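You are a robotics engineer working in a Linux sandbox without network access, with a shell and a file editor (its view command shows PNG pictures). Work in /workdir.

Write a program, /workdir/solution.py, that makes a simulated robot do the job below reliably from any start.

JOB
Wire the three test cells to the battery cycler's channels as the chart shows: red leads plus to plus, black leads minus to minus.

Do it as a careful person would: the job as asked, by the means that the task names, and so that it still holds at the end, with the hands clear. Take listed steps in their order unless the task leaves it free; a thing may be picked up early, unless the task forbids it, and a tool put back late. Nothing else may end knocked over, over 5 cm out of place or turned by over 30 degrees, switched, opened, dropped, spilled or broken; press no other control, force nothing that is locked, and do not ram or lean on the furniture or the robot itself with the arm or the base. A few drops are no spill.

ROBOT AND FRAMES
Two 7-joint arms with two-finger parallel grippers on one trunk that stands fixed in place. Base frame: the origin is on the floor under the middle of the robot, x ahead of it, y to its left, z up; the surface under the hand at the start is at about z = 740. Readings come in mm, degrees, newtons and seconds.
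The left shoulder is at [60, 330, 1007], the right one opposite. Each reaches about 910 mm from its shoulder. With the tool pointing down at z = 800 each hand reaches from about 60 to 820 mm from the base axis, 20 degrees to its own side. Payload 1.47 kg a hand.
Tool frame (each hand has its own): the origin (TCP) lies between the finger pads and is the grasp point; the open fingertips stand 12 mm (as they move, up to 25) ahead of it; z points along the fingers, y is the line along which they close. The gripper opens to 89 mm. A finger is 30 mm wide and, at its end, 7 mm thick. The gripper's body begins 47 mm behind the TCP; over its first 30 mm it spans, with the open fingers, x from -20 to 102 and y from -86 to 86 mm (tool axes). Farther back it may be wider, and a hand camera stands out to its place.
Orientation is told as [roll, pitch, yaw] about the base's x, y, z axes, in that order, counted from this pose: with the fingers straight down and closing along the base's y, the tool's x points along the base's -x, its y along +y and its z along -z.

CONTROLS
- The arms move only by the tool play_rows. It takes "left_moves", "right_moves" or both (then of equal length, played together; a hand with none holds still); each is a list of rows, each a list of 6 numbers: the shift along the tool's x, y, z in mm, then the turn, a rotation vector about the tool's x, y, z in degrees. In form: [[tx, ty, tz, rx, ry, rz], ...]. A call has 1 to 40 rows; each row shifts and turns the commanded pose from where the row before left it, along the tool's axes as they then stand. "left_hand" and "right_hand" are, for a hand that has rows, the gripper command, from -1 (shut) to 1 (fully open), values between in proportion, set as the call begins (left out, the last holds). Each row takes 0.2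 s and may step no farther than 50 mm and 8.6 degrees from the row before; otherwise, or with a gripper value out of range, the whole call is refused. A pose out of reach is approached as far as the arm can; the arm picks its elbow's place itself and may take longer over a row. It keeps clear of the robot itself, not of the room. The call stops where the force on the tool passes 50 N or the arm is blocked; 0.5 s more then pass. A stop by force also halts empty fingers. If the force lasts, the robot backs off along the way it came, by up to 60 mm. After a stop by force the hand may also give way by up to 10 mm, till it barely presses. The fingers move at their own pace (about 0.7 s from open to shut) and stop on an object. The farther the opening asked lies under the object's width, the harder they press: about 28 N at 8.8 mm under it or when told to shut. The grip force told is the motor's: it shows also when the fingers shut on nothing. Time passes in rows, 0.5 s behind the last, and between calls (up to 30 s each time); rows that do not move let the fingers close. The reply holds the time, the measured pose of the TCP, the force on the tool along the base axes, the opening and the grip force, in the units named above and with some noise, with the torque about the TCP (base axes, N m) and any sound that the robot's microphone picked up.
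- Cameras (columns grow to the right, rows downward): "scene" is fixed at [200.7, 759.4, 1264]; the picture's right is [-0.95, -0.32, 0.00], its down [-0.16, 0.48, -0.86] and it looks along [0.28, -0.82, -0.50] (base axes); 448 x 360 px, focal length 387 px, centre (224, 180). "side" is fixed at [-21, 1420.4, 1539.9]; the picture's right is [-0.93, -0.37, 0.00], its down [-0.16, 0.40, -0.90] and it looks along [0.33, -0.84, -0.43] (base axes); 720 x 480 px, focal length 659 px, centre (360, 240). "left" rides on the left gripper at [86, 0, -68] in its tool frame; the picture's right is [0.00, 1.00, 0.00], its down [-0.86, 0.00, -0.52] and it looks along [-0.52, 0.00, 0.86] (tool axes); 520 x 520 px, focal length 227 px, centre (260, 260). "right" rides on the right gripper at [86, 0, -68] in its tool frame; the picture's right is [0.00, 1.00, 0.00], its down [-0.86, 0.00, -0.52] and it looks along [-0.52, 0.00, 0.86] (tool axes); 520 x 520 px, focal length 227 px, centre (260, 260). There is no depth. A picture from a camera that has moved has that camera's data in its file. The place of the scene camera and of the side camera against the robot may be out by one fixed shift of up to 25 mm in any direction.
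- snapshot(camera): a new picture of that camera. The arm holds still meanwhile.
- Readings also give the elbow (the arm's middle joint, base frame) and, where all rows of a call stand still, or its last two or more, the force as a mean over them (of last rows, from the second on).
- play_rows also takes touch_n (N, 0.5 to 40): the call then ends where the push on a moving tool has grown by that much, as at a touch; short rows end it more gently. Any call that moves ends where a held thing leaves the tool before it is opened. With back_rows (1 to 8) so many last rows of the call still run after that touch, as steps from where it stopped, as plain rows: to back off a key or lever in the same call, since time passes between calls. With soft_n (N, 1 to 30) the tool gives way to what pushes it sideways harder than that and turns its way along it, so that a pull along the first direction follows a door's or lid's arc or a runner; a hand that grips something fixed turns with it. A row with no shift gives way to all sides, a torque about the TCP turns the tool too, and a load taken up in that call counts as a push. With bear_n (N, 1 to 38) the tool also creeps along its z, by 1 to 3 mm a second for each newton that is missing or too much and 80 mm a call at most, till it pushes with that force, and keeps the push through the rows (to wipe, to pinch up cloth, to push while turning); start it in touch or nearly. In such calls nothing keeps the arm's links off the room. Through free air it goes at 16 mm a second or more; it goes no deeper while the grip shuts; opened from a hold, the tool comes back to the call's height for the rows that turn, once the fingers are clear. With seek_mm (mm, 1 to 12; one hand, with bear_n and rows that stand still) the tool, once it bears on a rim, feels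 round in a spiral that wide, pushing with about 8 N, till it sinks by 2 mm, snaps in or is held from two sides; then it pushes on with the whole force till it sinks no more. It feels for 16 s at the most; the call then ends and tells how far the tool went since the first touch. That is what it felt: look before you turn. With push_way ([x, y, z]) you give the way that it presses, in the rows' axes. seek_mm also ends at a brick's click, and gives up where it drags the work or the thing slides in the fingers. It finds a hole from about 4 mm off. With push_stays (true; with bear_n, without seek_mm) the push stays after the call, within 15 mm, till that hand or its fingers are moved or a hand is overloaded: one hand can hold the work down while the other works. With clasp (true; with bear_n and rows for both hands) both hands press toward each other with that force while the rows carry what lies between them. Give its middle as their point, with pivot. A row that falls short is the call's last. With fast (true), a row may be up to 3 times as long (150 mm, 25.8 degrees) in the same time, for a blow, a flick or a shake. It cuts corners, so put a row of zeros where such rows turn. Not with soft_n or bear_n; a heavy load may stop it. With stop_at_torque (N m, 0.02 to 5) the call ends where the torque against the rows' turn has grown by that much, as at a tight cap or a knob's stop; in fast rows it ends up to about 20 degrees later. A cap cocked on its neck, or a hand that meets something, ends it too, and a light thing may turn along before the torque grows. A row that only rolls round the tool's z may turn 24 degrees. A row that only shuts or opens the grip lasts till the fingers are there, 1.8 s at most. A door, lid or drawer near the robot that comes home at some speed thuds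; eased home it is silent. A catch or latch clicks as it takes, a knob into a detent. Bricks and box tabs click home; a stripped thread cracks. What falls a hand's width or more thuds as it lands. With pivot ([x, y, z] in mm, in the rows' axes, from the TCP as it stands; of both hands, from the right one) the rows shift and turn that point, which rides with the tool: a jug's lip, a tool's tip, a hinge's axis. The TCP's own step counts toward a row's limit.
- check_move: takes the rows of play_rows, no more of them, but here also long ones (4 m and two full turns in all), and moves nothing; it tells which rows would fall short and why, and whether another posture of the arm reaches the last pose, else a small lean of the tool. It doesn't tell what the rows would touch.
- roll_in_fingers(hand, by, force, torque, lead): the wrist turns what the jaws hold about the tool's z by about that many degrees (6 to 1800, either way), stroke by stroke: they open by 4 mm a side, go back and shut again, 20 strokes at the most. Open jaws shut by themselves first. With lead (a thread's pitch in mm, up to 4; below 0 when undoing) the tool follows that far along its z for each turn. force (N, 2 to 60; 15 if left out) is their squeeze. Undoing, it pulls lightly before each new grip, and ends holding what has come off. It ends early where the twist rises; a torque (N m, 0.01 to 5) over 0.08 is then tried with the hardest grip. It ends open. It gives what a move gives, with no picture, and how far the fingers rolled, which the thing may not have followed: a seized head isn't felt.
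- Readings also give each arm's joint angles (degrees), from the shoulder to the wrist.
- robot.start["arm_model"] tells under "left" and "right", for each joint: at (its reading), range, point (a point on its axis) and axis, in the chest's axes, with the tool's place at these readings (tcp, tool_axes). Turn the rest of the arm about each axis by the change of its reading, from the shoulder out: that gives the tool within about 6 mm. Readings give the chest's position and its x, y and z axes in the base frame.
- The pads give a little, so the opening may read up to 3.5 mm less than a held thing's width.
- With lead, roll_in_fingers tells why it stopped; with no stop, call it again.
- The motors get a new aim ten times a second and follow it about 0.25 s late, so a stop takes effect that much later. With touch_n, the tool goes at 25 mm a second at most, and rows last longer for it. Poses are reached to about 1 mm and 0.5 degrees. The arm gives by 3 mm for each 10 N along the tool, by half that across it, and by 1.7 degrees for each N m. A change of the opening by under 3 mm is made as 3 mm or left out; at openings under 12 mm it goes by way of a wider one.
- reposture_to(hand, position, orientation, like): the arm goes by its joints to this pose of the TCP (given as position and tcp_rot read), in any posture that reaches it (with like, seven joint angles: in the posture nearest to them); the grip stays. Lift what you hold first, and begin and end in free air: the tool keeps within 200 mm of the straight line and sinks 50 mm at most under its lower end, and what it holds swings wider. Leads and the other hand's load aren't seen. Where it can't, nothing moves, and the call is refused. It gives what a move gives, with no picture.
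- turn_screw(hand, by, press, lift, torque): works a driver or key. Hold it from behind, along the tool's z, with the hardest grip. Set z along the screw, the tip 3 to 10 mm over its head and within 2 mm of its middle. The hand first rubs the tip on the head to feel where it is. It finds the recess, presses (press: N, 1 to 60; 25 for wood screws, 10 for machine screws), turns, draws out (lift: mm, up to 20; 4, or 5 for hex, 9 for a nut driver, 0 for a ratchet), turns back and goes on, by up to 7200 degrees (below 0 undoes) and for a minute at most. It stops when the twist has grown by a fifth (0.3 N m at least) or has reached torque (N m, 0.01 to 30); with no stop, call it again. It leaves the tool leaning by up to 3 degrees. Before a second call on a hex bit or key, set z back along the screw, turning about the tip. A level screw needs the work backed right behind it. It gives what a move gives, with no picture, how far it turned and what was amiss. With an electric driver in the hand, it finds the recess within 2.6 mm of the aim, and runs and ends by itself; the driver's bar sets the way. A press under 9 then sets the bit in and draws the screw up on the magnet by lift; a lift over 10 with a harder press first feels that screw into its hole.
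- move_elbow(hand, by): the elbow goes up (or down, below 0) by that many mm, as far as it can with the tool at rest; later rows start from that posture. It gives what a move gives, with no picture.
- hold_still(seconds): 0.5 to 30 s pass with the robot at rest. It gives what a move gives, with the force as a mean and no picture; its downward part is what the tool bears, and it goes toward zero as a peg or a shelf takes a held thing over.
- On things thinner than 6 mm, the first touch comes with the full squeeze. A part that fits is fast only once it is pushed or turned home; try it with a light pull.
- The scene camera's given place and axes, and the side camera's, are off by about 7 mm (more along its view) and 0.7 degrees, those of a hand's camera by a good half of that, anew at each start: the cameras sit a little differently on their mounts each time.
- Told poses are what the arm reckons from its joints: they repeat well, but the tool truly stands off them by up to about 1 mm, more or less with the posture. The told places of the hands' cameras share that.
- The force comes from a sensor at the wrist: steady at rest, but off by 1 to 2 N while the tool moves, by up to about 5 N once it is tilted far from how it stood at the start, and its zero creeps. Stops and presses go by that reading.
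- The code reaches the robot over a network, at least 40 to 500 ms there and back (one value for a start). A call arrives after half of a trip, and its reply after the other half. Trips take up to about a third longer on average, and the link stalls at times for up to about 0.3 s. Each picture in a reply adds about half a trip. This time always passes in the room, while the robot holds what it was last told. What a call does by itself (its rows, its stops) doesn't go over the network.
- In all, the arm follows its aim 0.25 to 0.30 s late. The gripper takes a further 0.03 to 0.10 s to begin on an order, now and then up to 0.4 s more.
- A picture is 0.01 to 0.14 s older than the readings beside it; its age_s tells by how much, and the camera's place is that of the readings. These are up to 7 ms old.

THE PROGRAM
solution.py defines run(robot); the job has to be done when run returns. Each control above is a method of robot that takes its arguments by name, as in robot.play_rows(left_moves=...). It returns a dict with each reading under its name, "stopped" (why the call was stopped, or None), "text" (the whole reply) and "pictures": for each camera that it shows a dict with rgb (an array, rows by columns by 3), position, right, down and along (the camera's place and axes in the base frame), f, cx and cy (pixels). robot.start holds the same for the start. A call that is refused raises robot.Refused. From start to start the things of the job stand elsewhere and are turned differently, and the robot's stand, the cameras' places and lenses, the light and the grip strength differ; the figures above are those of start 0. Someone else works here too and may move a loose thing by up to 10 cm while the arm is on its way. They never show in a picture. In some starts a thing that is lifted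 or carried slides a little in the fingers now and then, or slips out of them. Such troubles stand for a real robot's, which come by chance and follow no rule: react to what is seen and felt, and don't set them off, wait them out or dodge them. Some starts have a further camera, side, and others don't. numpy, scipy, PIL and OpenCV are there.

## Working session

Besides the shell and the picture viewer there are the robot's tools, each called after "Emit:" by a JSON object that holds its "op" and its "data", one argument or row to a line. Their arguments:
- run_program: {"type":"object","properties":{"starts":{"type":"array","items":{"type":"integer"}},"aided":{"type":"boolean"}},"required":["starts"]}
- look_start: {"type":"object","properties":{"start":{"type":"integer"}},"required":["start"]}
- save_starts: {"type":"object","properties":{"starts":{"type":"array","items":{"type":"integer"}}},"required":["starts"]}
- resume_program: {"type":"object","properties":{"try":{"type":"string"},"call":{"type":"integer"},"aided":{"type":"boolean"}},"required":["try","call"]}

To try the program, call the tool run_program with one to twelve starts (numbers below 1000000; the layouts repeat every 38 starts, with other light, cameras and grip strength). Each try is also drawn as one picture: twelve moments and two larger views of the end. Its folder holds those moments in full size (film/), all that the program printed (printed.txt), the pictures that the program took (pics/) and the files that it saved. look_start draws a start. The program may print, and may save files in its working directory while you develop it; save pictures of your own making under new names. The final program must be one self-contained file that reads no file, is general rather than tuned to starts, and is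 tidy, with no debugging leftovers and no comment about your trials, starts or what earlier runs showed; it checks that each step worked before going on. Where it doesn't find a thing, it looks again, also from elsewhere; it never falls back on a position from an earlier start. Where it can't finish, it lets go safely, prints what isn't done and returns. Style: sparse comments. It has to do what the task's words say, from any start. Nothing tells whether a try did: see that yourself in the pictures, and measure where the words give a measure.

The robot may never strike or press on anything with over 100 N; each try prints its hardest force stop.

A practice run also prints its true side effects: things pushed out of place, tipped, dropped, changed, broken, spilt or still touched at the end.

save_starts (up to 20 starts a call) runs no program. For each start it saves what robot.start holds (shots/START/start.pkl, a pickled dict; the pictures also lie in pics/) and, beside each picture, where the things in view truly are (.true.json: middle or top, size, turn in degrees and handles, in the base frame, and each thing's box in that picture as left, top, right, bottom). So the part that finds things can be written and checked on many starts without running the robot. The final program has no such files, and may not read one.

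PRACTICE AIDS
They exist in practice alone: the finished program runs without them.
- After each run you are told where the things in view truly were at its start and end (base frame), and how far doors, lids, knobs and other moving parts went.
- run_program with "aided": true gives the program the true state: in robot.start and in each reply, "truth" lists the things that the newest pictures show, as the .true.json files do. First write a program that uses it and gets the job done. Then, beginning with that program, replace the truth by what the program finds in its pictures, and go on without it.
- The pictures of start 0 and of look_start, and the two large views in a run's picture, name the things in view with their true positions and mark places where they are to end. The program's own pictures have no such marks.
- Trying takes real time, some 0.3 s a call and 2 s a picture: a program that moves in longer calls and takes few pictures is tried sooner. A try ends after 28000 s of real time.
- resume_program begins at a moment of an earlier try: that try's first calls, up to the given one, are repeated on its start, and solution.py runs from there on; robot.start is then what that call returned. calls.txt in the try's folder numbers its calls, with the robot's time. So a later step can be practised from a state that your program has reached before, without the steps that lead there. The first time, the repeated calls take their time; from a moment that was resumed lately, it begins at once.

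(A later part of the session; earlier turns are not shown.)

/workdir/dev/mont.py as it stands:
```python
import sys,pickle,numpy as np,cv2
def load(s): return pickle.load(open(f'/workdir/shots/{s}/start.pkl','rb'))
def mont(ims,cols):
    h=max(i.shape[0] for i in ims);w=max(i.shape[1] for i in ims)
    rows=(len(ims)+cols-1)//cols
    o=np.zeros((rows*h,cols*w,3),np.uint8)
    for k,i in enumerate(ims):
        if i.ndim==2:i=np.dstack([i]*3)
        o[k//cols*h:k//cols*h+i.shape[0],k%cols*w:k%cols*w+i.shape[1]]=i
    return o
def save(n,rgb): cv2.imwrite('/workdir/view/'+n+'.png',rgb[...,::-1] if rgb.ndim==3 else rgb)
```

View /workdir/view/side.png

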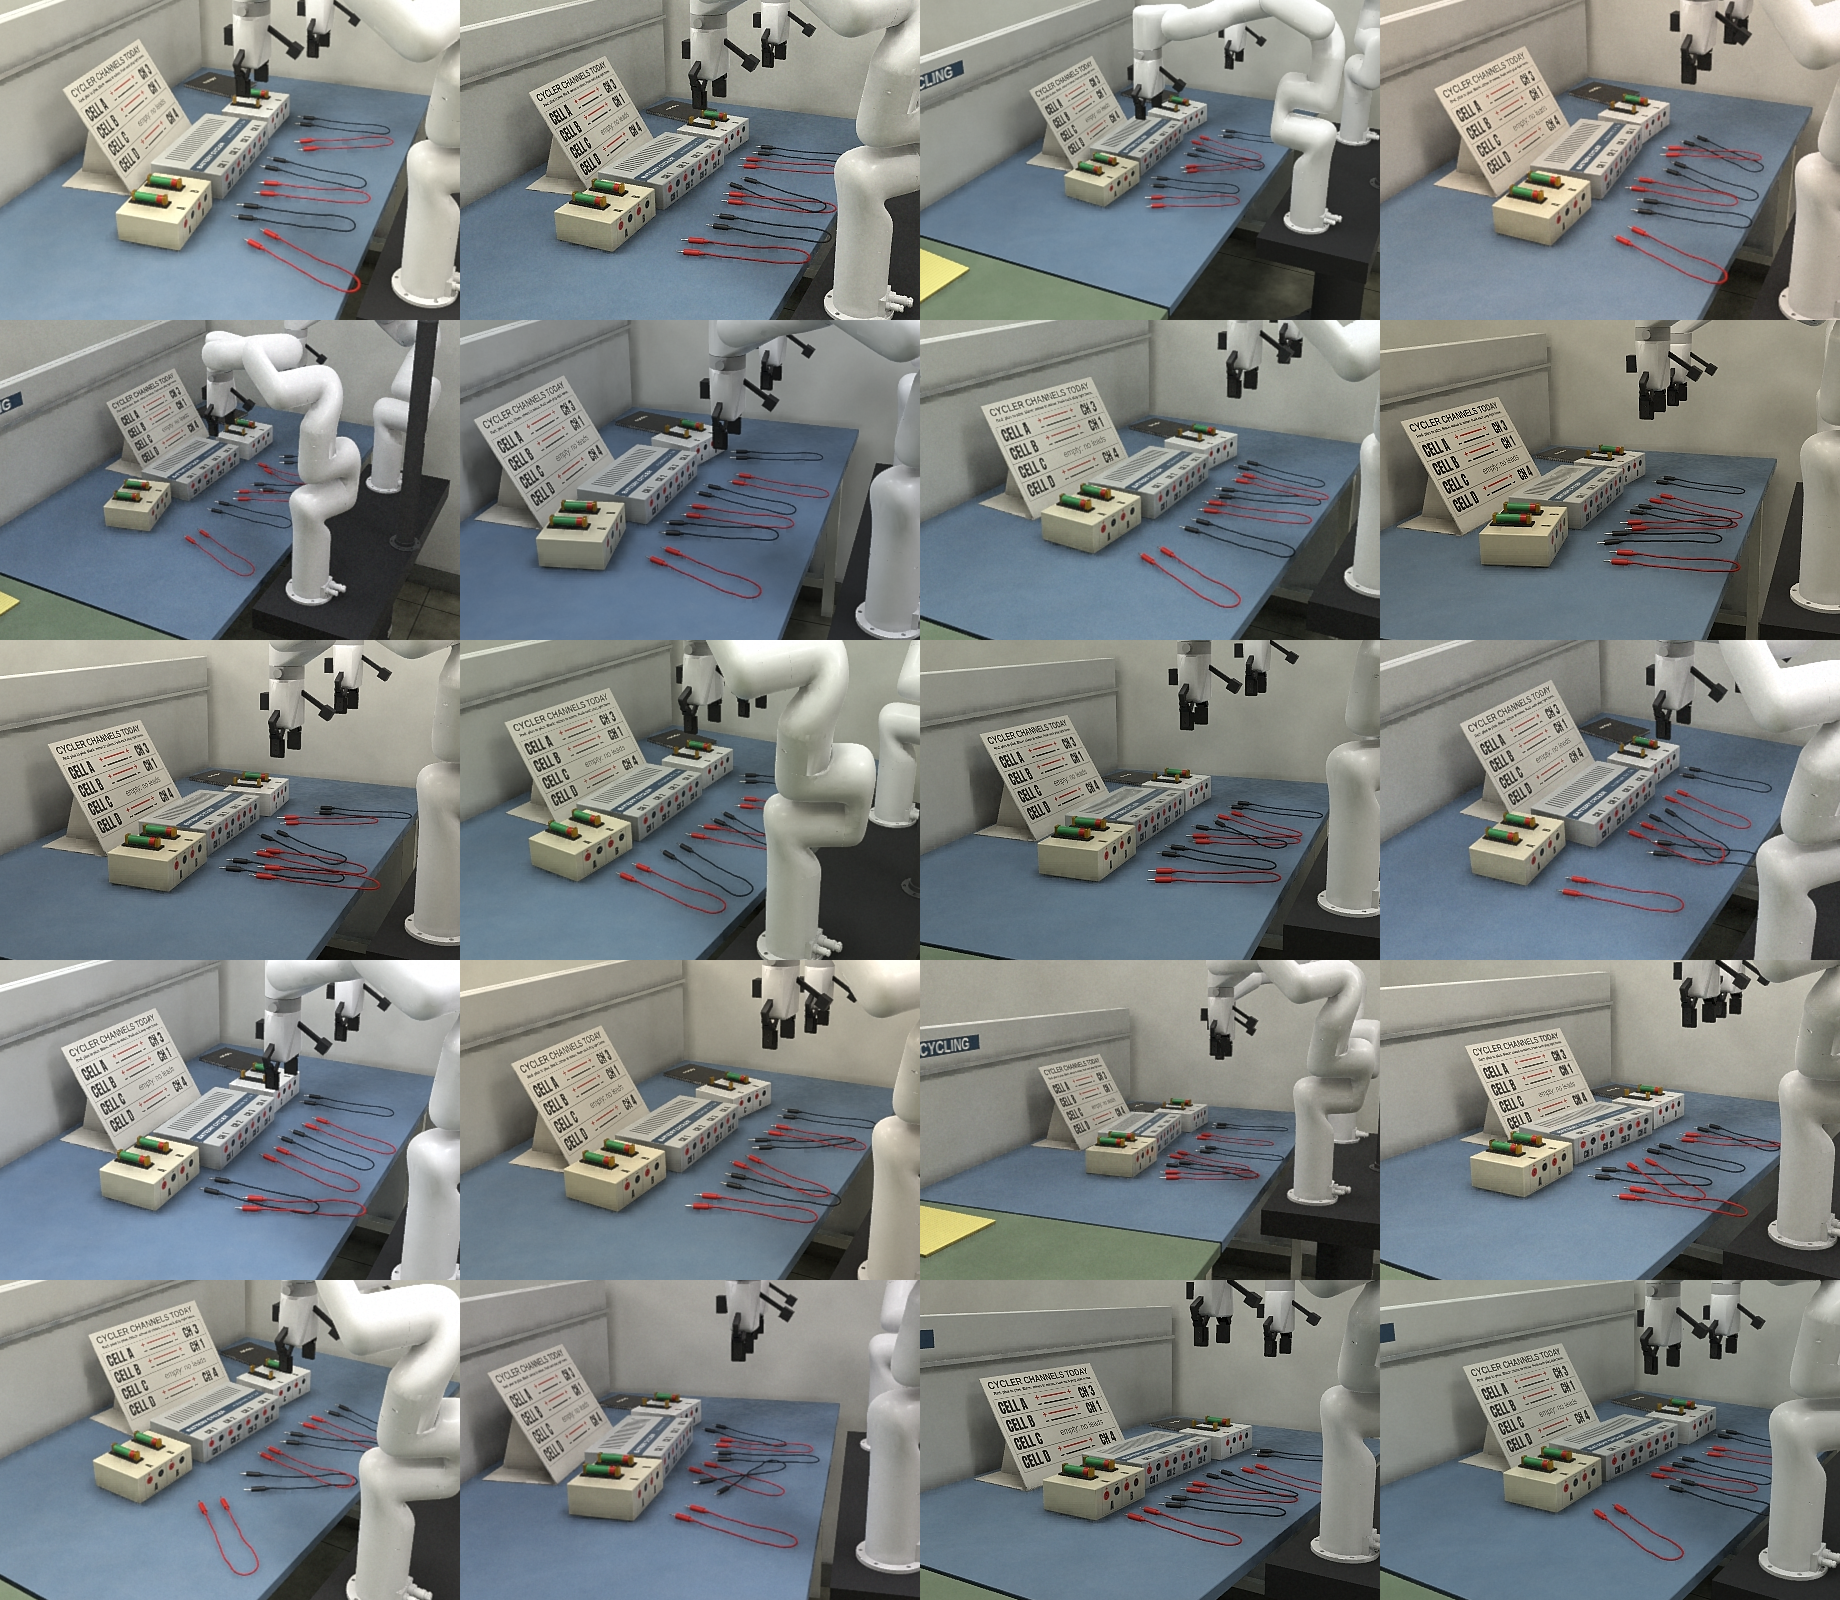

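```bash
cd /workdir; cat > dev/base.py <<'E'
import pickle, time
import numpy as np, cv2
from scipy.spatial.transform import Rotation as Rot
R0 = np.diag([-1.0, 1.0, -1.0])
def rpy(r, p, y): return Rot.from_euler('xyz', [r, p, y], degrees=True).as_matrix() @ R0
class Bot:
    def __init__(s, robot):
        s.r = robot; s.last = robot.start; s.log = []
    def pose(s, h):
        return np.array(s.last[h + '_position'], float), rpy(*s.last[h + '_tcp_rot'])
    def rows(s, h, p, R, step=40, ang=8, n=1):
        p0, Ra = s.pose(h)
        rv = Rot.from_matrix(Ra.T @ R).as_rotvec()
        n = max(n, int(np.ceil(np.linalg.norm(p - p0) / step)), int(np.ceil(np.degrees(np.linalg.norm(rv)) / ang)))
        out = []
        for i in range(n):
            Ri = Ra @ Rot.from_rotvec(rv * i / n).as_matrix()
            out.append([*map(float, Ri.T @ (p - p0) / n), *map(float, np.degrees(rv) / n)])
        return out
    def go(s, h, p, R, grip=None, step=40, ang=8, n=1, **kw):
        a = {h + '_moves': s.rows(h, np.array(p, float), R, step, ang, n)}
        if grip is not None: a[h + '_hand'] = grip
        s.last = s.r.play_rows(**a, **kw)
        s.say(h)
        return s.last
    def say(s, h):
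        l = s.last
        print(l['time_s'], h, l[h + '_position'], l[h + '_tcp_rot'], 'F', l[h + '_contact_force'], 'M', l[h + '_moment'], 'w', l[h + '_width'], l[h + '_gripper_force'], l['stopped'], list(l.get('pictures', {})))
    def snap(s, c, tag=''):
        r = s.r.snapshot(camera=c)
        s.log.append((tag, c, {k: v for k, v in r.items()}))
        s.last = r if 'left_position' in r else s.last
        return r
    def dump(s):
        pickle.dump(s.log, open('log.pkl', 'wb'))
E
cat dev/base.py > solution.py; cat >> solution.py <<'E'
def run(robot):
    b = Bot(robot)
    print(robot.start.keys())
    r = b.go('right', [400, -350, 1050], rpy(0, 0, 0))
    print(r['text'])
    r = b.go('left', [520, 230, 880], rpy(0, 0, 0))
    r = b.snap('left'); print(r['text'], r.keys())
    b.go('left', [520, 230, 800], rpy(0, 0, 0), grip=-0.5)
    b.snap('left')
    b.go('left', [520, 50, 800], rpy(0, 0, 0), grip=-1)
    b.snap('left')
    b.go('left', [520, 50, 830], rpy(0, -25, 0), grip=1)
    b.snap('left')
    b.go('left', [600, 0, 950], rpy(0, -40, 0), grip=1)
    b.snap('left')
    b.go('left', [600, 0, 950], rpy(0, -60, 0), grip=1)
    b.snap('left')
    b.snap('side')
    b.snap('scene')
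    b.dump()
E
```

```text
(no output)
```

Emit:
{"op": "run_program", "data": {
  "starts": [0],
  "aided": true
}}

```text
start 0: the program ran to its end; ended at 14 s after 15 calls; force stops 0; side effects: none; picture: runs/002_start0/film.png
truly, at the start (base frame, mm): red test lead middle [278.0, 346.0, 743.0]; red banana plug middle [424.0, 319.0, 746.0], turned -111.0 degrees; red banana plug middle [405.0, 270.0, 746.0], turned -111.0 degrees; black test lead middle [343.0, 180.0, 743.0]; black banana plug middle [483.0, 229.0, 746.0], turned -81.0 degrees; black banana plug middle [492.0, 177.0, 746.0], turned -81.0 degrees; red test lead middle [338.0, 53.0, 743.0]; red banana plug middle [476.0, 109.0, 746.0], turned -78.0 degrees; red banana plug middle [487.0, 58.0, 746.0], turned -78.0 degrees; black test lead middle [365.0, -38.0, 743.0]; black banana plug middle [513.0, -20.0, 746.0], turned -93.0 degrees; black banana plug middle [510.0, -72.0, 746.0], turned -93.0 degrees; red test lead middle [341.0, -258.0, 743.0]; red banana plug middle [455.0, -164.0, 746.0], turned -61.0 degrees; red banana plug middle [481.0, -209.0, 746.0], turned -61.0 degrees; black test lead middle [375.0, -362.0, 743.0]
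truly, at the end (base frame, mm): red test lead middle [278.0, 346.0, 743.0]; red banana plug middle [424.0, 319.0, 746.0], turned -111.0 degrees; red banana plug middle [405.0, 270.0, 746.0], turned -111.0 degrees; black test lead middle [343.0, 180.0, 743.0]; black banana plug middle [483.0, 229.0, 746.0], turned -81.0 degrees; black banana plug middle [492.0, 177.0, 746.0], turned -81.0 degrees; red test lead middle [338.0, 53.0, 743.0]; red banana plug middle [476.0, 109.0, 746.0], turned -78.0 degrees; red banana plug middle [487.0, 58.0, 746.0], turned -78.0 degrees; black test lead middle [365.0, -38.0, 743.0]; black banana plug middle [513.0, -20.0, 746.0], turned -93.0 degrees; black banana plug middle [510.0, -72.0, 746.0], turned -93.0 degrees; red test lead middle [341.0, -258.0, 743.0]; red banana plug middle [455.0, -164.0, 746.0], turned -61.0 degrees; red banana plug middle [481.0, -209.0, 746.0], turned -61.0 degrees; black test lead middle [375.0, -362.0, 743.0]
dict_keys(['stopped', 'text', 'time_s', 'left_position', 'left_tcp_rot', 'left_contact_force', 'left_moment', 'left_width', 'left_gripper_force', 'left_joint angles', 'left_elbow', 'right_position', 'right_tcp_rot', 'right_contact_force', 'right_moment', 'right_width', 'right_gripper_force', 'right_joint angles', 'right_elbow', 'chest position', 'chest axes', 'truth', 'pictures', 'arm_model'])
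1.7 right [399.5, -350.5, 1049.5] [0.1, 0.0, -0.1] F [0.0, 0.0, 0.0] M [-0.02, 0.02, 0.02] w 88.9 0.0 None []
time_s: 1.7
left_position: [460.5, 222.6, 1072.0]
left_tcp_rot: [0.0, 0.1, -0.1]
left_contact_force: [0.1, 0.1, -0.3]
left_moment: [-0.02, 0.01, 0.0]
left_width: 88.9
left_gripper_force: 0.0
left_joint angles: [66.2, -18.2, -43.5, 112.5, -12.5, 81.1, -153.9]
left_elbow: [71.0, 394.9, 1296.8]
right_position: [399.5, -350.5, 1049.5]
right_tcp_rot: [0.1, 0.0, -0.1]
right_contact_force: [0.0, 0.0, 0.0]
right_moment: [-0.02, 0.02, 0.02]
right_width: 88.9
right_gripper_force: 0.0
right_joint angles: [64.2, -46.8, -46.5, 126.9, -31.8, 89.3, -151.2]
right_elbow: [12.0, -515.9, 1234.1]
right joints allow a turn about the tool's z of: [360.0, -70.0]
chest position: [0.1, -0.0, 1007.1]
chest axes: [[1.0, -0.0001, 0.0], [0.0001, 1.0, 0.0], [0.0, 0.0, 1.0]]
3.7 left [520.5, 230.8, 879.7] [0.0, 0.2, 0.0] F [0.0, 0.0, 0.0] M [0.0, -0.01, 0.01] w 88.9 0.1 None []
taken dict_keys(['stopped', 'text', 'taken', 'truth', 'pictures'])
5.2 left [519.9, 228.2, 800.9] [0.0, -0.3, -0.1] F [0.4, 0.0, 0.3] M [-0.01, 0.03, -0.02] w 21.6 0.0 None []
7.5 left [520.5, 51.3, 799.1] [0.0, 0.1, 0.1] F [0.4, 0.1, 0.0] M [-0.02, 0.05, -0.01] w 0.0 22.8 None []
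9.5 left [519.7, 49.5, 830.9] [-0.3, -24.9, 0.3] F [0.0, -0.2, -0.7] M [0.02, -0.05, 0.0] w 88.9 0.0 None []
11.4 left [600.0, -0.3, 949.6] [0.3, -40.1, -0.1] F [0.4, 0.1, -1.2] M [-0.02, -0.07, -0.01] w 88.9 0.0 None []
13.1 left [599.6, 0.1, 950.7] [0.2, -60.1, -0.4] F [0.5, 0.4, -1.3] M [-0.04, -0.14, -0.05] w 88.9 0.1 None []
```

```bash
cd /workdir; ls -R runs/002_start0 | head -60; cat runs/002_start0/calls.txt; python3 -c "
import sys;sys.path.insert(0,'dev')
from mont import *
L=pickle.load(open('runs/002_start0/log.pkl','rb'))
ims=[cv2.resize(l[2]['pictures']['left']['rgb'][::-1,::-1],None,fx=1.25,fy=1.25,interpolation=cv2.INTER_CUBIC) for l in L if l[1]=='left']
save('a',mont(ims,3))
print(L[0][2]['taken'],L[0][2]['truth'])
for l in L: print({k:v for k,v in l[2]['pictures'][l[1]].items() if k!='rgb'})
"
```

```text
runs/002_start0:
calls.txt
film
film.png
log.pkl
pics
printed.txt
solution.py

runs/002_start0/film:
00_0s.png
01_0s.png
02_5s.png
03_5s.png
04_5s.png
05_11s.png
06_11s.png
07_14s.png
08_14s.png
09_14s.png
10_14s.png
11_14s.png

runs/002_start0/pics:
000_left.json
000_left.png
000_right.json
000_right.png
000_scene.json
000_scene.png
000_side.json
000_side.png
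003_left.json
003_left.png
006_left.json
006_left.png
008_left.json
008_left.png
010_left.json
010_left.png
013_left.json
013_left.png
015_left.json
015_left.png
016_side.json
016_side.png
017_scene.json
017_scene.png
1 1.7 s play_rows
2 3.7 s play_rows
3 3.9 s snapshot
4 5.2 s play_rows
5 5.4 s snapshot
6 7.5 s play_rows
7 7.7 s snapshot
8 9.5 s play_rows
9 9.7 s snapshot
10 11.4 s play_rows
11 11.7 s snapshot
12 13.1 s play_rows
13 13.4 s snapshot
14 13.7 s snapshot
15 14.0 s snapshot
 [{'name': 'red test lead', 'centre': [278.0, 346.0, 743.0], 'corners': [[396.0, 329.0, 746.0], [191.0, 396.0, 742.0], [182.0, 361.0, 742.0], [378.0, 280.0, 746.0]], 'top_z': 746.0}, {'name': 'red banana plug', 'centre': [424.0, 319.0, 746.0], 'size': [13.0, 13.0, 62.0], 'yaw': -111.0, 'tilt': 90, 'foot_top_z': [740.0, 753.0]}, {'name': 'red banana plug', 'centre': [405.0, 270.0, 746.0], 'size': [13.0, 13.0, 62.0], 'yaw': -111.0, 'tilt': 90, 'foot_top_z': [740.0, 753.0]}, {'name': 'black test lead', 'centre': [343.0, 180.0, 743.0], 'corners': [[463.0, 173.0, 746.0], [455.0, 224.0, 746.0], [242.0, 186.0, 742.0], [253.0, 145.0, 742.0]], 'top_z': 746.0}, {'name': 'black banana plug', 'centre': [483.0, 229.0, 746.0], 'size': [13.0, 13.0, 62.0], 'yaw': -81.0, 'tilt': 90, 'foot_top_z': [740.0, 753.0]}, {'name': 'black banana plug', 'centre': [492.0, 177.0, 746.0], 'size': [13.0, 13.0, 62.0], 'yaw': -81.0, 'tilt': 90, 'foot_top_z': [740.0, 753.0]}, {'name': 'red test lead', 'centre': [338.0, 53.0, 743.0], 'corners': [[458.0, 52.0, 746.0], [448.0, 103.0, 746.0], [238.0, 49.0, 742.0], [249.0, 15.0, 742.0]], 'top_z': 746.0}, {'name': 'red banana plug', 'centre': [476.0, 109.0, 746.0], 'size': [13.0, 13.0, 62.0], 'yaw': -78.0, 'tilt': 90, 'foot_top_z': [740.0, 753.0]}, {'name': 'red banana plug', 'centre':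 [487.0, 58.0, 746.0], 'size': [13.0, 13.0, 62.0], 'yaw': -78.0, 'tilt': 90, 'foot_top_z': [740.0, 753.0]}, {'name': 'black test lead', 'centre': [365.0, -38.0, 743.0], 'corners': [[484.0, -19.0, 746.0], [269.0, -10.0, 742.0], [270.0, -52.0, 742.0], [481.0, -71.0, 746.0]], 'top_z': 746.0}, {'name': 'black banana plug', 'centre': [513.0, -20.0, 746.0], 'size': [13.0, 13.0, 62.0], 'yaw': -93.0, 'tilt': 90, 'foot_top_z': [740.0, 753.0]}, {'name': 'black banana plug', 'centre': [510.0, -72.0, 746.0], 'size': [13.0, 13.0, 62.0], 'yaw': -93.0, 'tilt': 90, 'foot_top_z': [740.0, 753.0]}, {'name': 'red test lead', 'centre': [341.0, -258.0, 743.0], 'corners': [[456.0, -223.0, 746.0], [430.0, -178.0, 746.0], [247.0, -292.0, 742.0], [268.0, -321.0, 742.0]], 'top_z': 746.0}, {'name': 'red banana plug', 'centre': [455.0, -164.0, 746.0], 'size': [13.0, 13.0, 62.0], 'yaw': -61.0, 'tilt': 90, 'foot_top_z': [740.0, 753.0]}, {'name': 'red banana plug', 'centre': [481.0, -209.0, 746.0], 'size': [13.0, 13.0, 62.0], 'yaw': -61.0, 'tilt': 90, 'foot_top_z': [740.0, 753.0]}, {'name': 'black test lead', 'centre': [375.0, -362.0, 743.0], 'corners': [[495.0, -374.0, 746.0], [488.0, -322.0, 746.0], [274.0, -352.0, 742.0], [283.0, -393.0, 742.0]], 'top_z': 746.0}]
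{'position': array([433.6, 230.9, 948.9]), 'right': array([1.6e-03, 1.0e+00, 3.0e-04]), 'down': array([ 0.8568, -0.0016,  0.5157]), 'along': array([ 5.157e-01, -7.000e-04, -8.568e-01]), 'f': 226.6, 'cx': 260.0, 'cy': 260.0, 'age_s': 0.045}
{'position': array([432.4, 229.3, 869.3]), 'right': array([ 2.e-03,  1.e+00, -8.e-04]), 'down': array([ 0.8526, -0.0013,  0.5226]), 'along': array([ 0.5226, -0.0018, -0.8526]), 'f': 226.6, 'cx': 260.0, 'cy': 260.0, 'age_s': 0.03}
{'position': array([433.7,  50.7, 868.5]), 'right': array([-1.5e-03,  1.0e+00,  5.0e-04]), 'down': array([0.8582, 0.001 , 0.5134]), 'along': array([ 0.5134,  0.0012, -0.8582]), 'f': 226.6, 'cx': 260.0, 'cy': 260.0, 'age_s': 0.033}
{'position': array([412.3,  49.9, 856.9]), 'right': array([-0.0018,  1.    , -0.0034]), 'down': array([0.5597, 0.0039, 0.8287]), 'along': array([ 8.287e-01, -4.000e-04, -5.597e-01]), 'f': 226.6, 'cx': 260.0, 'cy': 260.0, 'age_s': 0.043}
{'position': array([ 4.898e+02, -2.000e-01,  9.468e+02]), 'right': array([-6.0e-04,  1.0e+00,  4.2e-03]), 'down': array([ 0.3211, -0.0038,  0.9471]), 'along': array([ 0.9471,  0.0019, -0.321 ]), 'f': 226.6, 'cx': 260.0, 'cy': 260.0, 'age_s': 0.043}
{'position': array([4.970e+02, 9.000e-01, 9.104e+02]), 'right': array([0.0048, 1.    , 0.0033]), 'down': array([-0.0216, -0.0031,  0.9998]), 'along': array([ 0.9998, -0.0049,  0.0216]), 'f': 226.6, 'cx': 260.0, 'cy': 260.0, 'age_s': 0.048}
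{'position': array([ -21. , 1420.4, 1539.9]), 'right': array([-0.9301, -0.3674,  0.    ]), 'down': array([-0.1566,  0.3963, -0.9047]), 'along': array([ 0.3324, -0.8414, -0.4261]), 'f': 659.4, 'cx': 360.0, 'cy': 240.0, 'age_s': 0.096}
{'position': array([ 200.7,  759.4, 1264. ]), 'right': array([-0.9467, -0.3221,  0.    ]), 'down': array([-0.1616,  0.4751, -0.865 ]), 'along': array([ 0.2786, -0.8189, -0.5018]), 'f': 387.1, 'cx': 224.0, 'cy': 180.0, 'age_s': 0.095}
```

View /workdir/view/a.png

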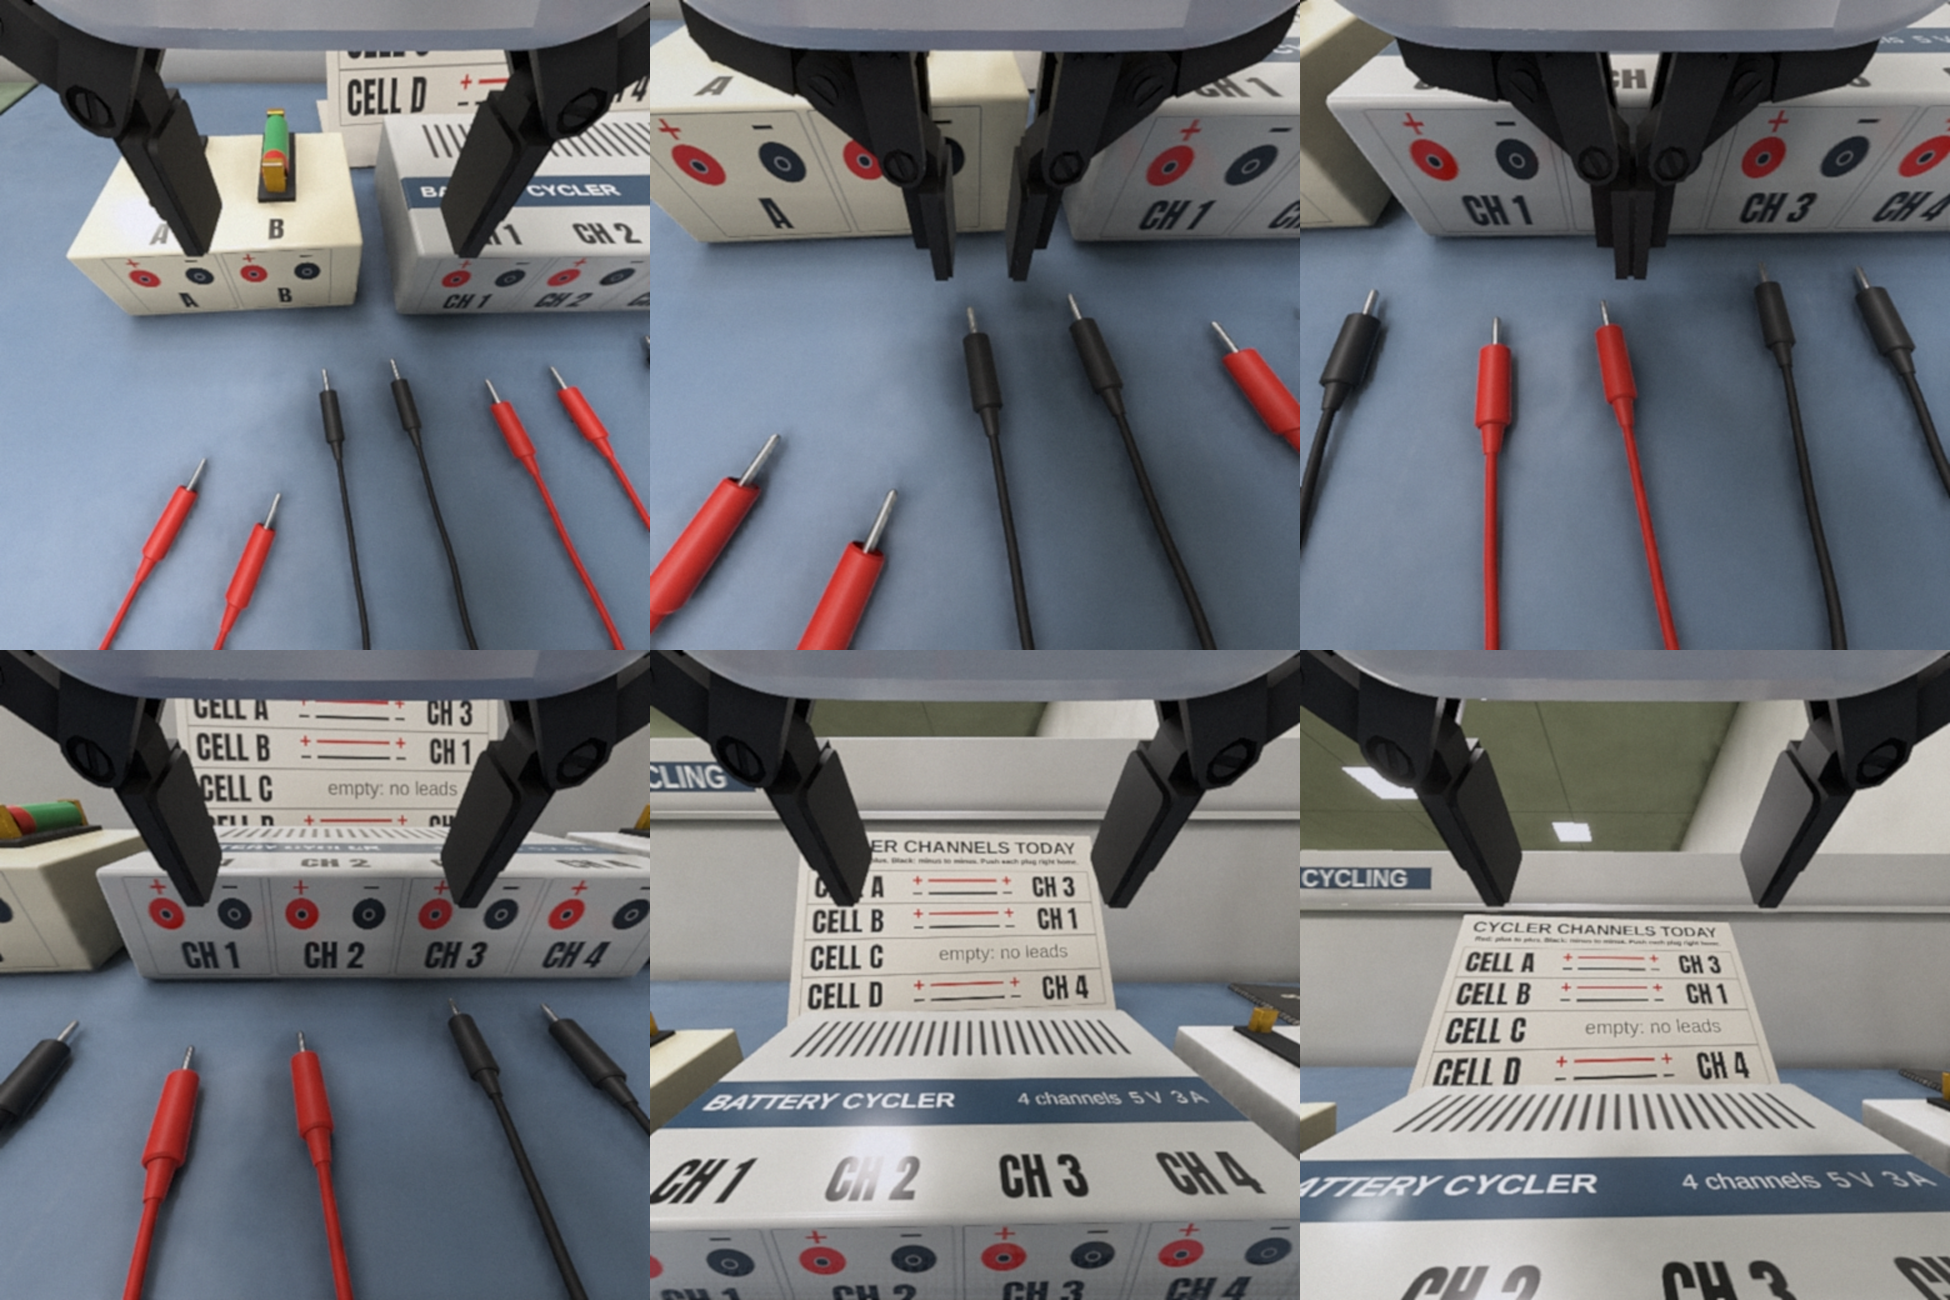

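```bash
cd /workdir; python3 -c "
import json,glob
for s in range(20):
    T={}
    for f in glob.glob(f'shots/{s}/pics/*.true.json'):
        for t in json.load(open(f))['things']:
            if 'plug' in t['name']: T[tuple(t['centre'])]=t
    P=sorted(T.values(),key=lambda t:-t['centre'][1])
    print(s,P[0]['foot_top_z'],' '.join('%s(%d,%d,%d)'%(t['name'][0],t['centre'][0],t['centre'][1],t['yaw']+90) for t in P))
"
python3 -c "
import sys;sys.path.insert(0,'dev')
from mont import *
L=pickle.load(open('runs/002_start0/log.pkl','rb'))
a=L[1][2]['pictures']['left']['rgb'][::-1,::-1]
b=L[2][2]['pictures']['left']['rgb'][::-1,::-1]
save('a',mont([cv2.resize(x,None,fx=4,fy=4,interpolation=cv2.INTER_CUBIC) for x in (a[70:200,0:200],b[70:200,320:520],a[130:260,170:370],b[130:260,170:370])],2))
"
```

```text
0 [740.0, 753.0] r(424,319,-21) r(405,270,-21) b(483,229,9) b(492,177,9) r(476,109,12) r(487,58,12) b(513,-20,-3) b(510,-72,-3) r(455,-164,29) r(481,-209,29)
1 [740.0, 753.0] r(430,281,14) r(443,230,14) b(421,150,8) b(428,98,8) r(440,18,8) r(455,-24,9) b(476,-75,-16) b(455,-124,-11) r(492,-211,14) r(504,-262,14)
2 [740.0, 753.0] r(483,430,29) r(509,384,29) b(535,312,15) b(549,262,15) r(484,175,36) r(501,146,36) b(534,57,0) b(524,6,-4) r(562,-47,-11) r(552,-98,-11)
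3 [740.0, 753.0] r(482,265,-17) r(467,216,-17) b(489,130,7) b(496,79,7) r(549,32,8) r(551,-20,4) b(504,-95,-14) b(500,-144,-17) r(544,-195,24) r(555,-239,19)
4 [740.0, 753.0] r(475,265,-22) r(456,217,-22) b(490,87,3) b(493,35,3) r(450,-17,25) r(473,-64,25) b(402,-107,17) b(449,-133,26) r(465,-240,-23) r(504,-272,-9)
5 [740.0, 753.0] r(562,269,-18) r(546,220,-18) b(577,142,12) b(588,91,12) r(563,42,4) r(566,-10,4) b(576,-87,-10) b(567,-138,-10) r(512,-186,-4) r(509,-238,-4)
6 [740.0, 753.0] r(517,458,-25) r(495,411,-25) b(497,284,-6) b(492,232,-6) r(502,163,10) r(511,112,10) b(506,60,17) b(519,10,12) r(510,-70,-1) r(508,-119,-9)
7 [740.0, 753.0] r(478,282,6) r(483,231,6) b(533,178,30) b(533,120,21) r(500,75,26) r(523,36,22) b(541,-44,-7) b(533,-94,-6) r(519,-151,-20) r(502,-200,-20)
8 [740.0, 753.0] r(456,237,9) b(538,224,9) r(460,183,13) b(545,172,9) r(514,108,-5) r(501,80,7) b(557,-12,-24) b(532,-58,-28) r(542,-150,28) r(566,-196,28)
9 [740.0, 753.0] r(484,277,-7) r(478,225,-7) b(462,143,-18) b(445,94,-18) r(453,27,8) r(450,-31,15) b(445,-71,-17) b(444,-120,-21) r(432,-193,16) r(446,-243,16)
10 [740.0, 753.0] r(444,344,20) r(461,296,20) b(491,187,-3) b(489,135,-3) r(448,73,15) r(470,33,16) b(487,-42,167) b(452,-94,137) r(462,-158,-25) r(437,-204,-31)
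11 [740.0, 753.0] r(554,256,11) r(564,205,11) b(448,23,15) b(461,-27,13) r(546,-34,-9) r(537,-85,-10) b(539,-134,-18) b(516,-180,-25) r(548,-250,-16) r(534,-300,-16)
12 [739.0, 755.0] r(465,252,21) b(577,224,3) r(474,210,18) b(579,172,8) r(527,19,-15) r(513,-31,-15) b(528,-93,-14) b(515,-144,-14) r(502,-198,-15) r(489,-248,-15)
13 [740.0, 753.0] r(496,252,22) r(501,201,15) b(474,130,0) b(486,81,1) r(508,21,-16) r(489,-26,-22) b(493,-102,32) b(522,-144,26) r(507,-205,3) r(506,-256,1)
14 [739.0, 753.0] r(453,312,22) r(473,264,18) b(495,195,2) b(469,158,5) r(519,102,-11) r(513,50,-17) b(451,10,-1) b(450,-42,-1) r(517,-158,-1) r(516,-210,-1)
15 [739.0, 754.0] r(434,344,15) r(437,296,6) b(546,268,15) b(561,217,18) r(523,167,-32) r(501,119,-25) b(535,41,-7) b(529,-10,-7) r(501,-90,11) r(514,-140,16)
16 [740.0, 753.0] r(515,285,-37) r(483,244,-37) b(453,153,39) b(501,103,27) r(521,7,-10) r(520,-31,-8) b(502,-92,21) b(517,-140,16) r(514,-205,0) r(514,-256,-5)
17 [740.0, 753.0] r(478,250,-21) r(460,201,-21) b(427,89,247) b(480,40,216) r(524,-29,-27) r(495,-75,-21) b(471,-122,10) b(480,-173,10) r(501,-235,0) r(500,-286,-6)
18 [740.0, 753.0] r(496,394,-7) r(490,343,-7) b(469,286,17) b(484,236,17) r(485,164,9) r(497,114,2) b(504,31,-12) b(487,-16,-19) r(449,-66,-18) r(433,-116,-18)
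19 [740.0, 753.0] r(490,341,-25) r(468,294,-25) b(419,127,-5) b(415,75,-5) r(499,74,6) r(505,22,6) b(491,-22,-1) b(491,-74,-1) r(450,-147,8) r(458,-198,8)
```

View /workdir/view/a.png

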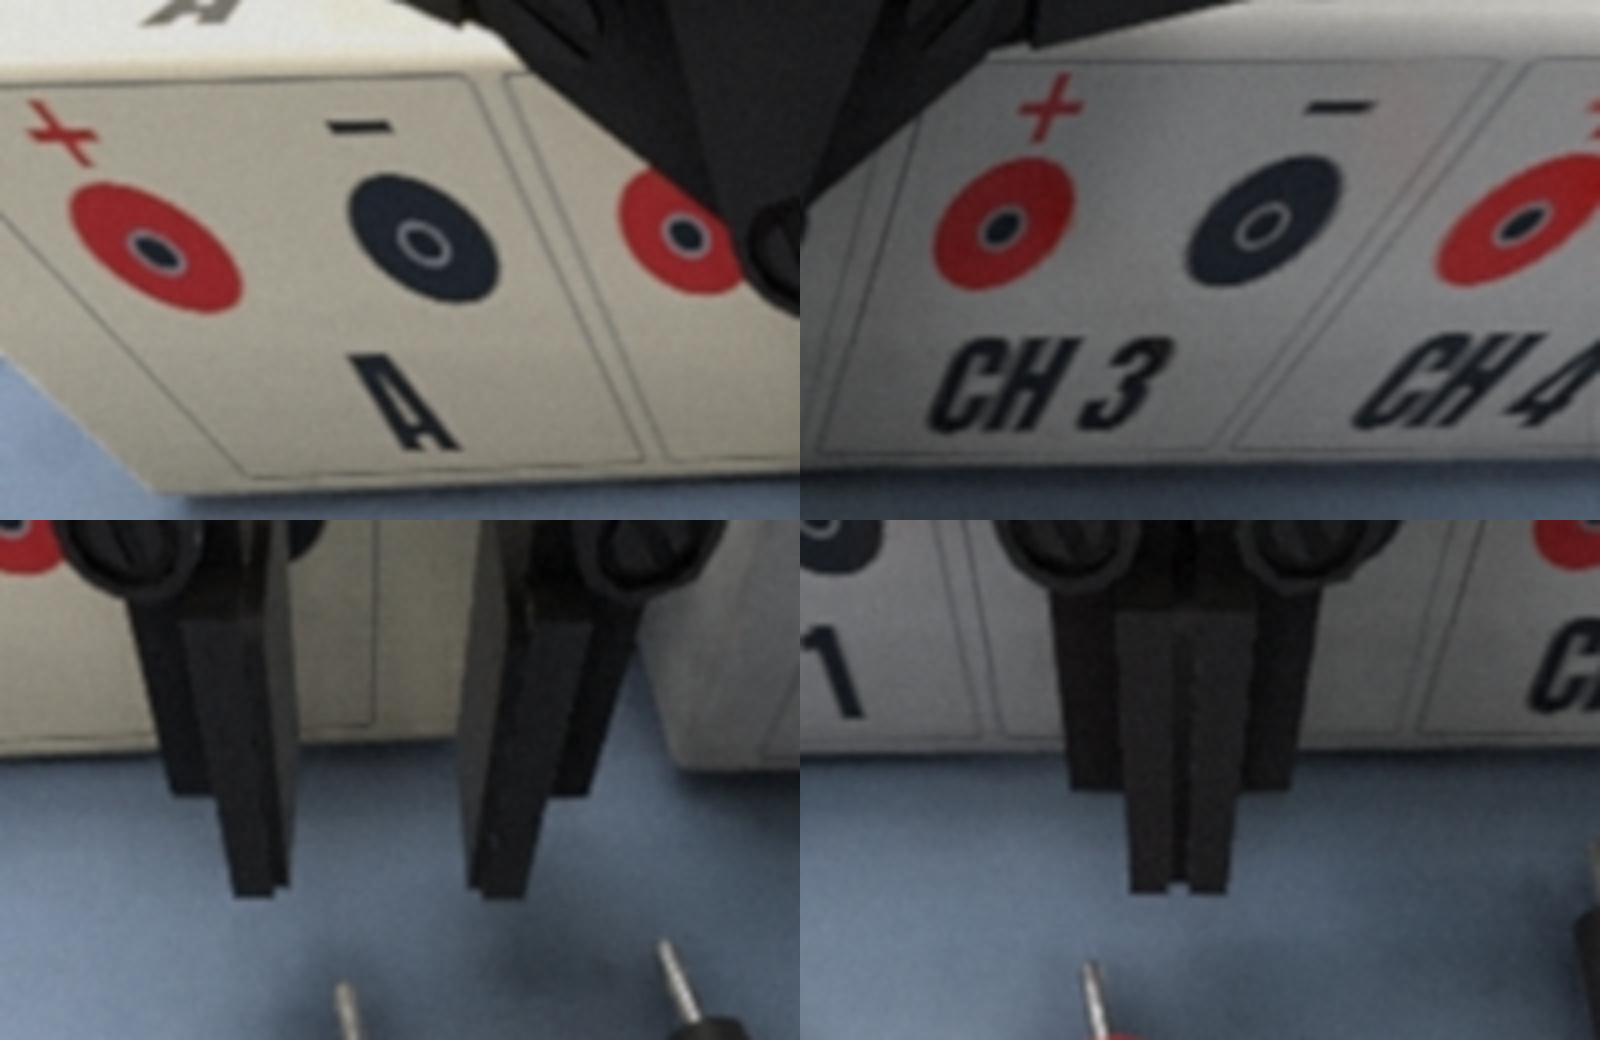

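```bash
cd /workdir; cat >> dev/mont.py <<'E'
def ortho(p,z,x0=150,x1=700,y0=-500,y1=500,s=1.0):
    X,Y=np.meshgrid(np.arange(x1,x0,-1/s),np.arange(y1,y0,-1/s),indexing='ij')
    D=np.dstack([X,Y,np.full_like(X,z)])-p['position']
    a=D@p['along'];u=p['cx']+p['f']*(D@p['right'])/a-.5;v=p['cy']+p['f']*(D@p['down'])/a-.5
    return cv2.remap(p['rgb'],u.astype(np.float32),v.astype(np.float32),cv2.INTER_CUBIC)
E
python3 -c "
import sys;sys.path.insert(0,'dev')
from mont import *
ims=[]
for s in [10,12,15,17,4,8,16,19]:
    d=load(s)
    a=ortho(d['pictures']['left'],745,s=.8);b=ortho(d['pictures']['right'],745,s=.8)
    m=int((500-(d['left_position'][1]+d['right_position'][1])/2)*.8)
    a[:,m:]=b[:,m:];ims.append(a)
save('a',mont(ims,2))
"
```

```text
(no output)
```

View /workdir/view/a.png

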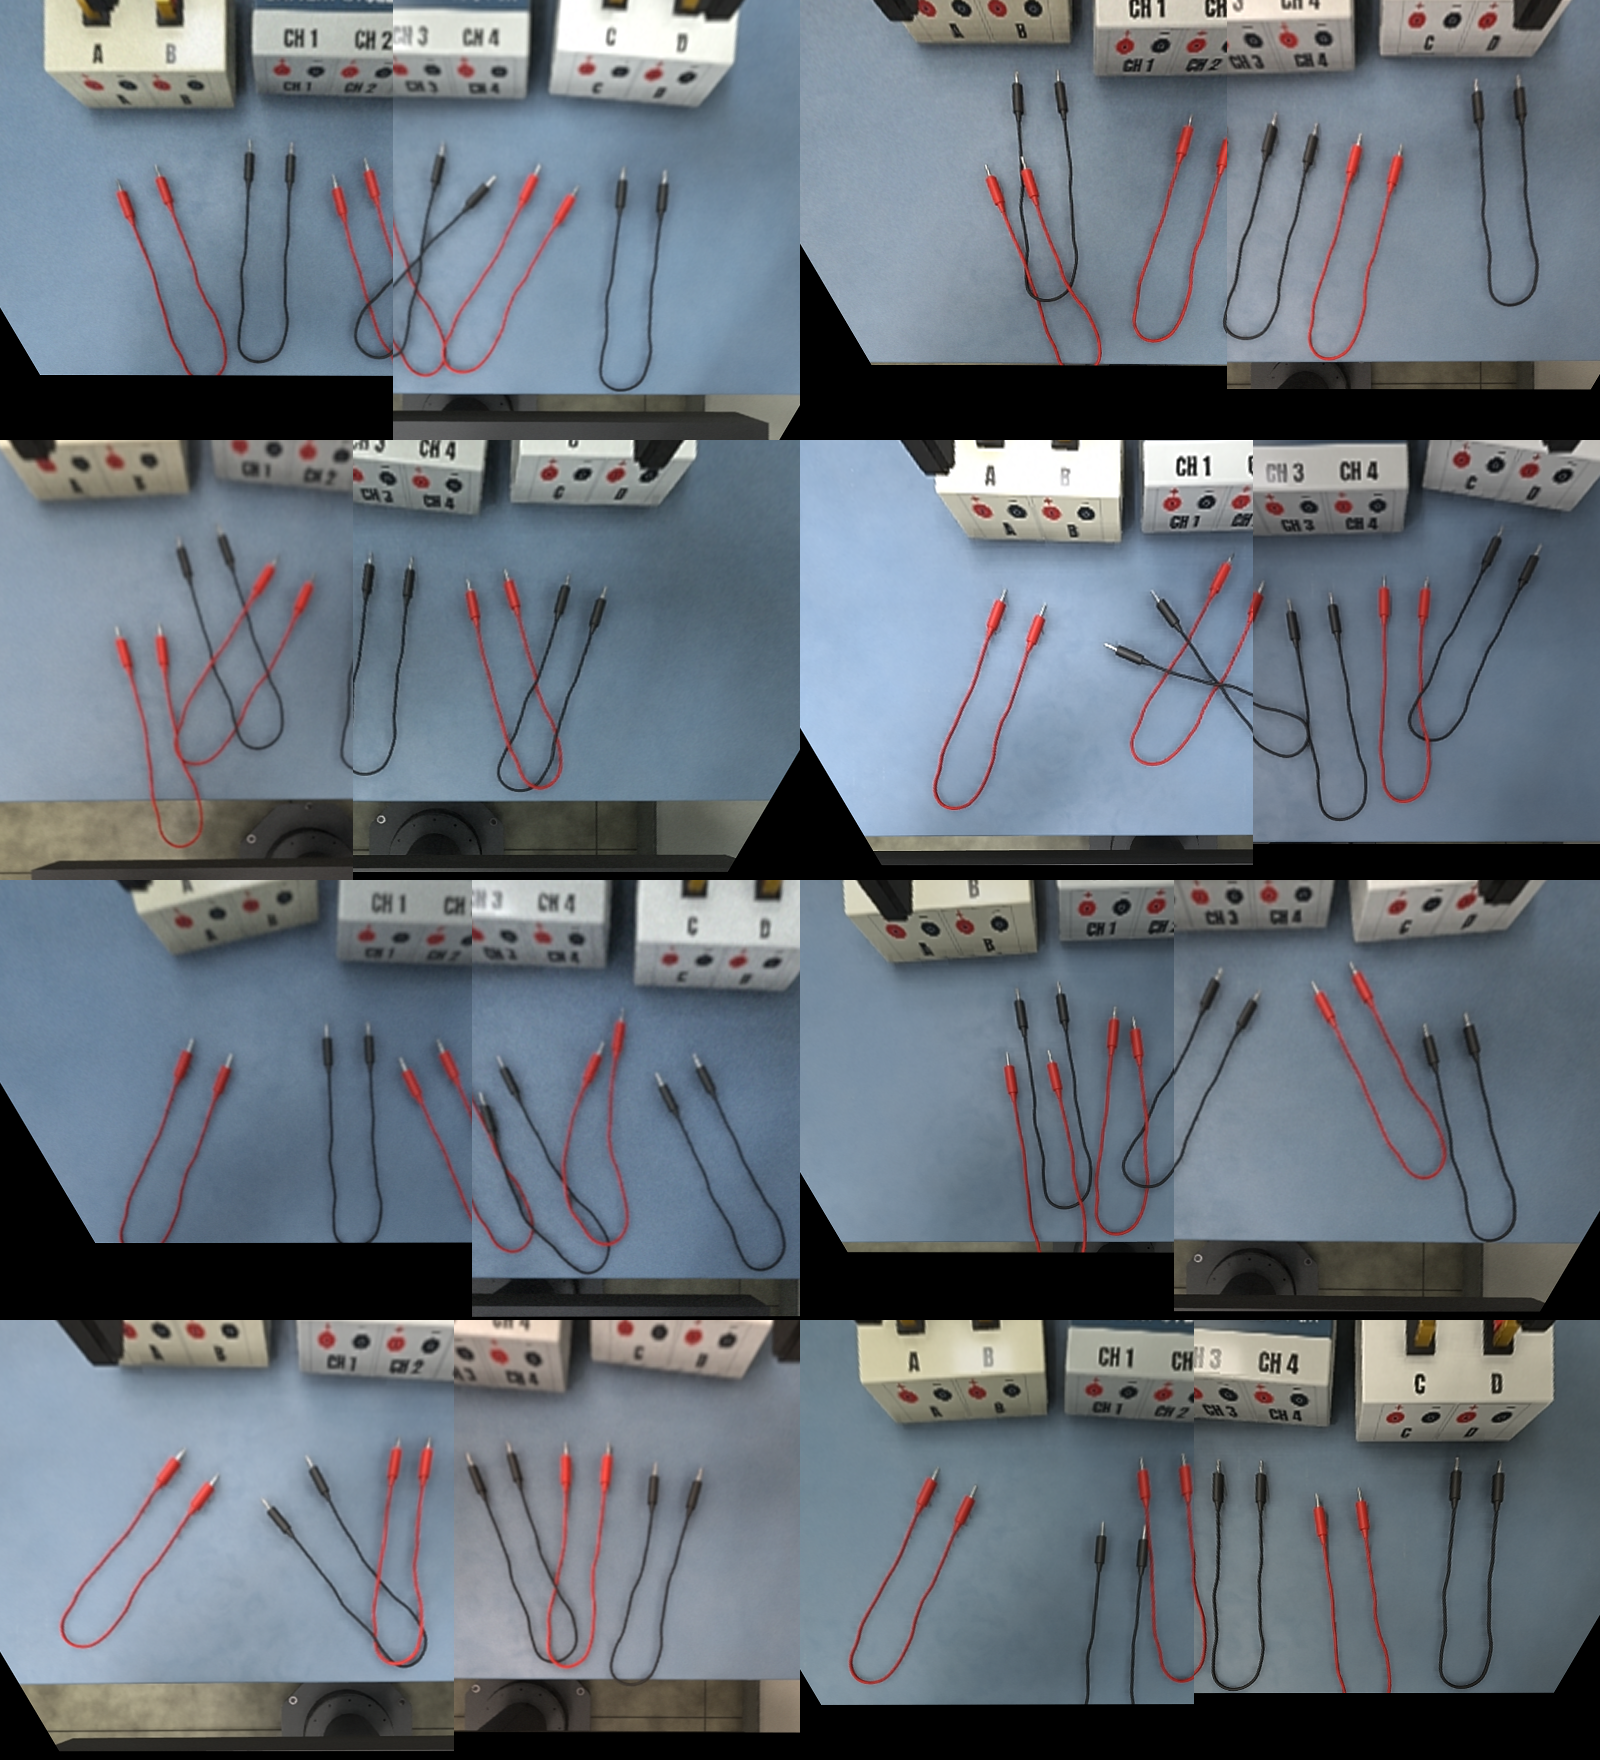

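```bash
cd /workdir; cat dev/base.py > solution.py; cat >> solution.py <<'E'
def run(robot):
    b = Bot(robot)
    views = [([480, 200, 930], (0, -10, 0), 1), ([500, 120, 860], (0, -10, 0), 1), ([500, 260, 860], (0, -10, -30), 1),
             ([500, 120, 860], (0, -10, 35), 1), ([500, 200, 870], (25, 0, 0), 1), ([500, 200, 870], (-25, 0, 0), 1),
             ([500, 200, 880], (0, -35, 0), 1), ([530, 200, 850], (0, 15, 0), 1), ([520, 200, 810], (0, 0, 0), -0.7), ([520, 200, 810], (0, 0, 0), -1)]
    for h, sg in (('left', 1), ('right', -1)):
        o = 'right' if sg > 0 else 'left'
        b.go(o, [380, -sg * 380, 1050], rpy(0, 0, 0))
        for p, (r, pi, y), g in views:
            b.go(h, [p[0], p[1] * sg, p[2]], rpy(r * sg, pi, y * sg), grip=g)
            b.last = robot.hold_still(seconds=0.5); b.say(h)
            b.snap(h, dict(b.last))
        b.go(h, [420, sg * 200, 1000], rpy(0, 0, 0))
    b.dump()
E
```

```text
(no output)
```

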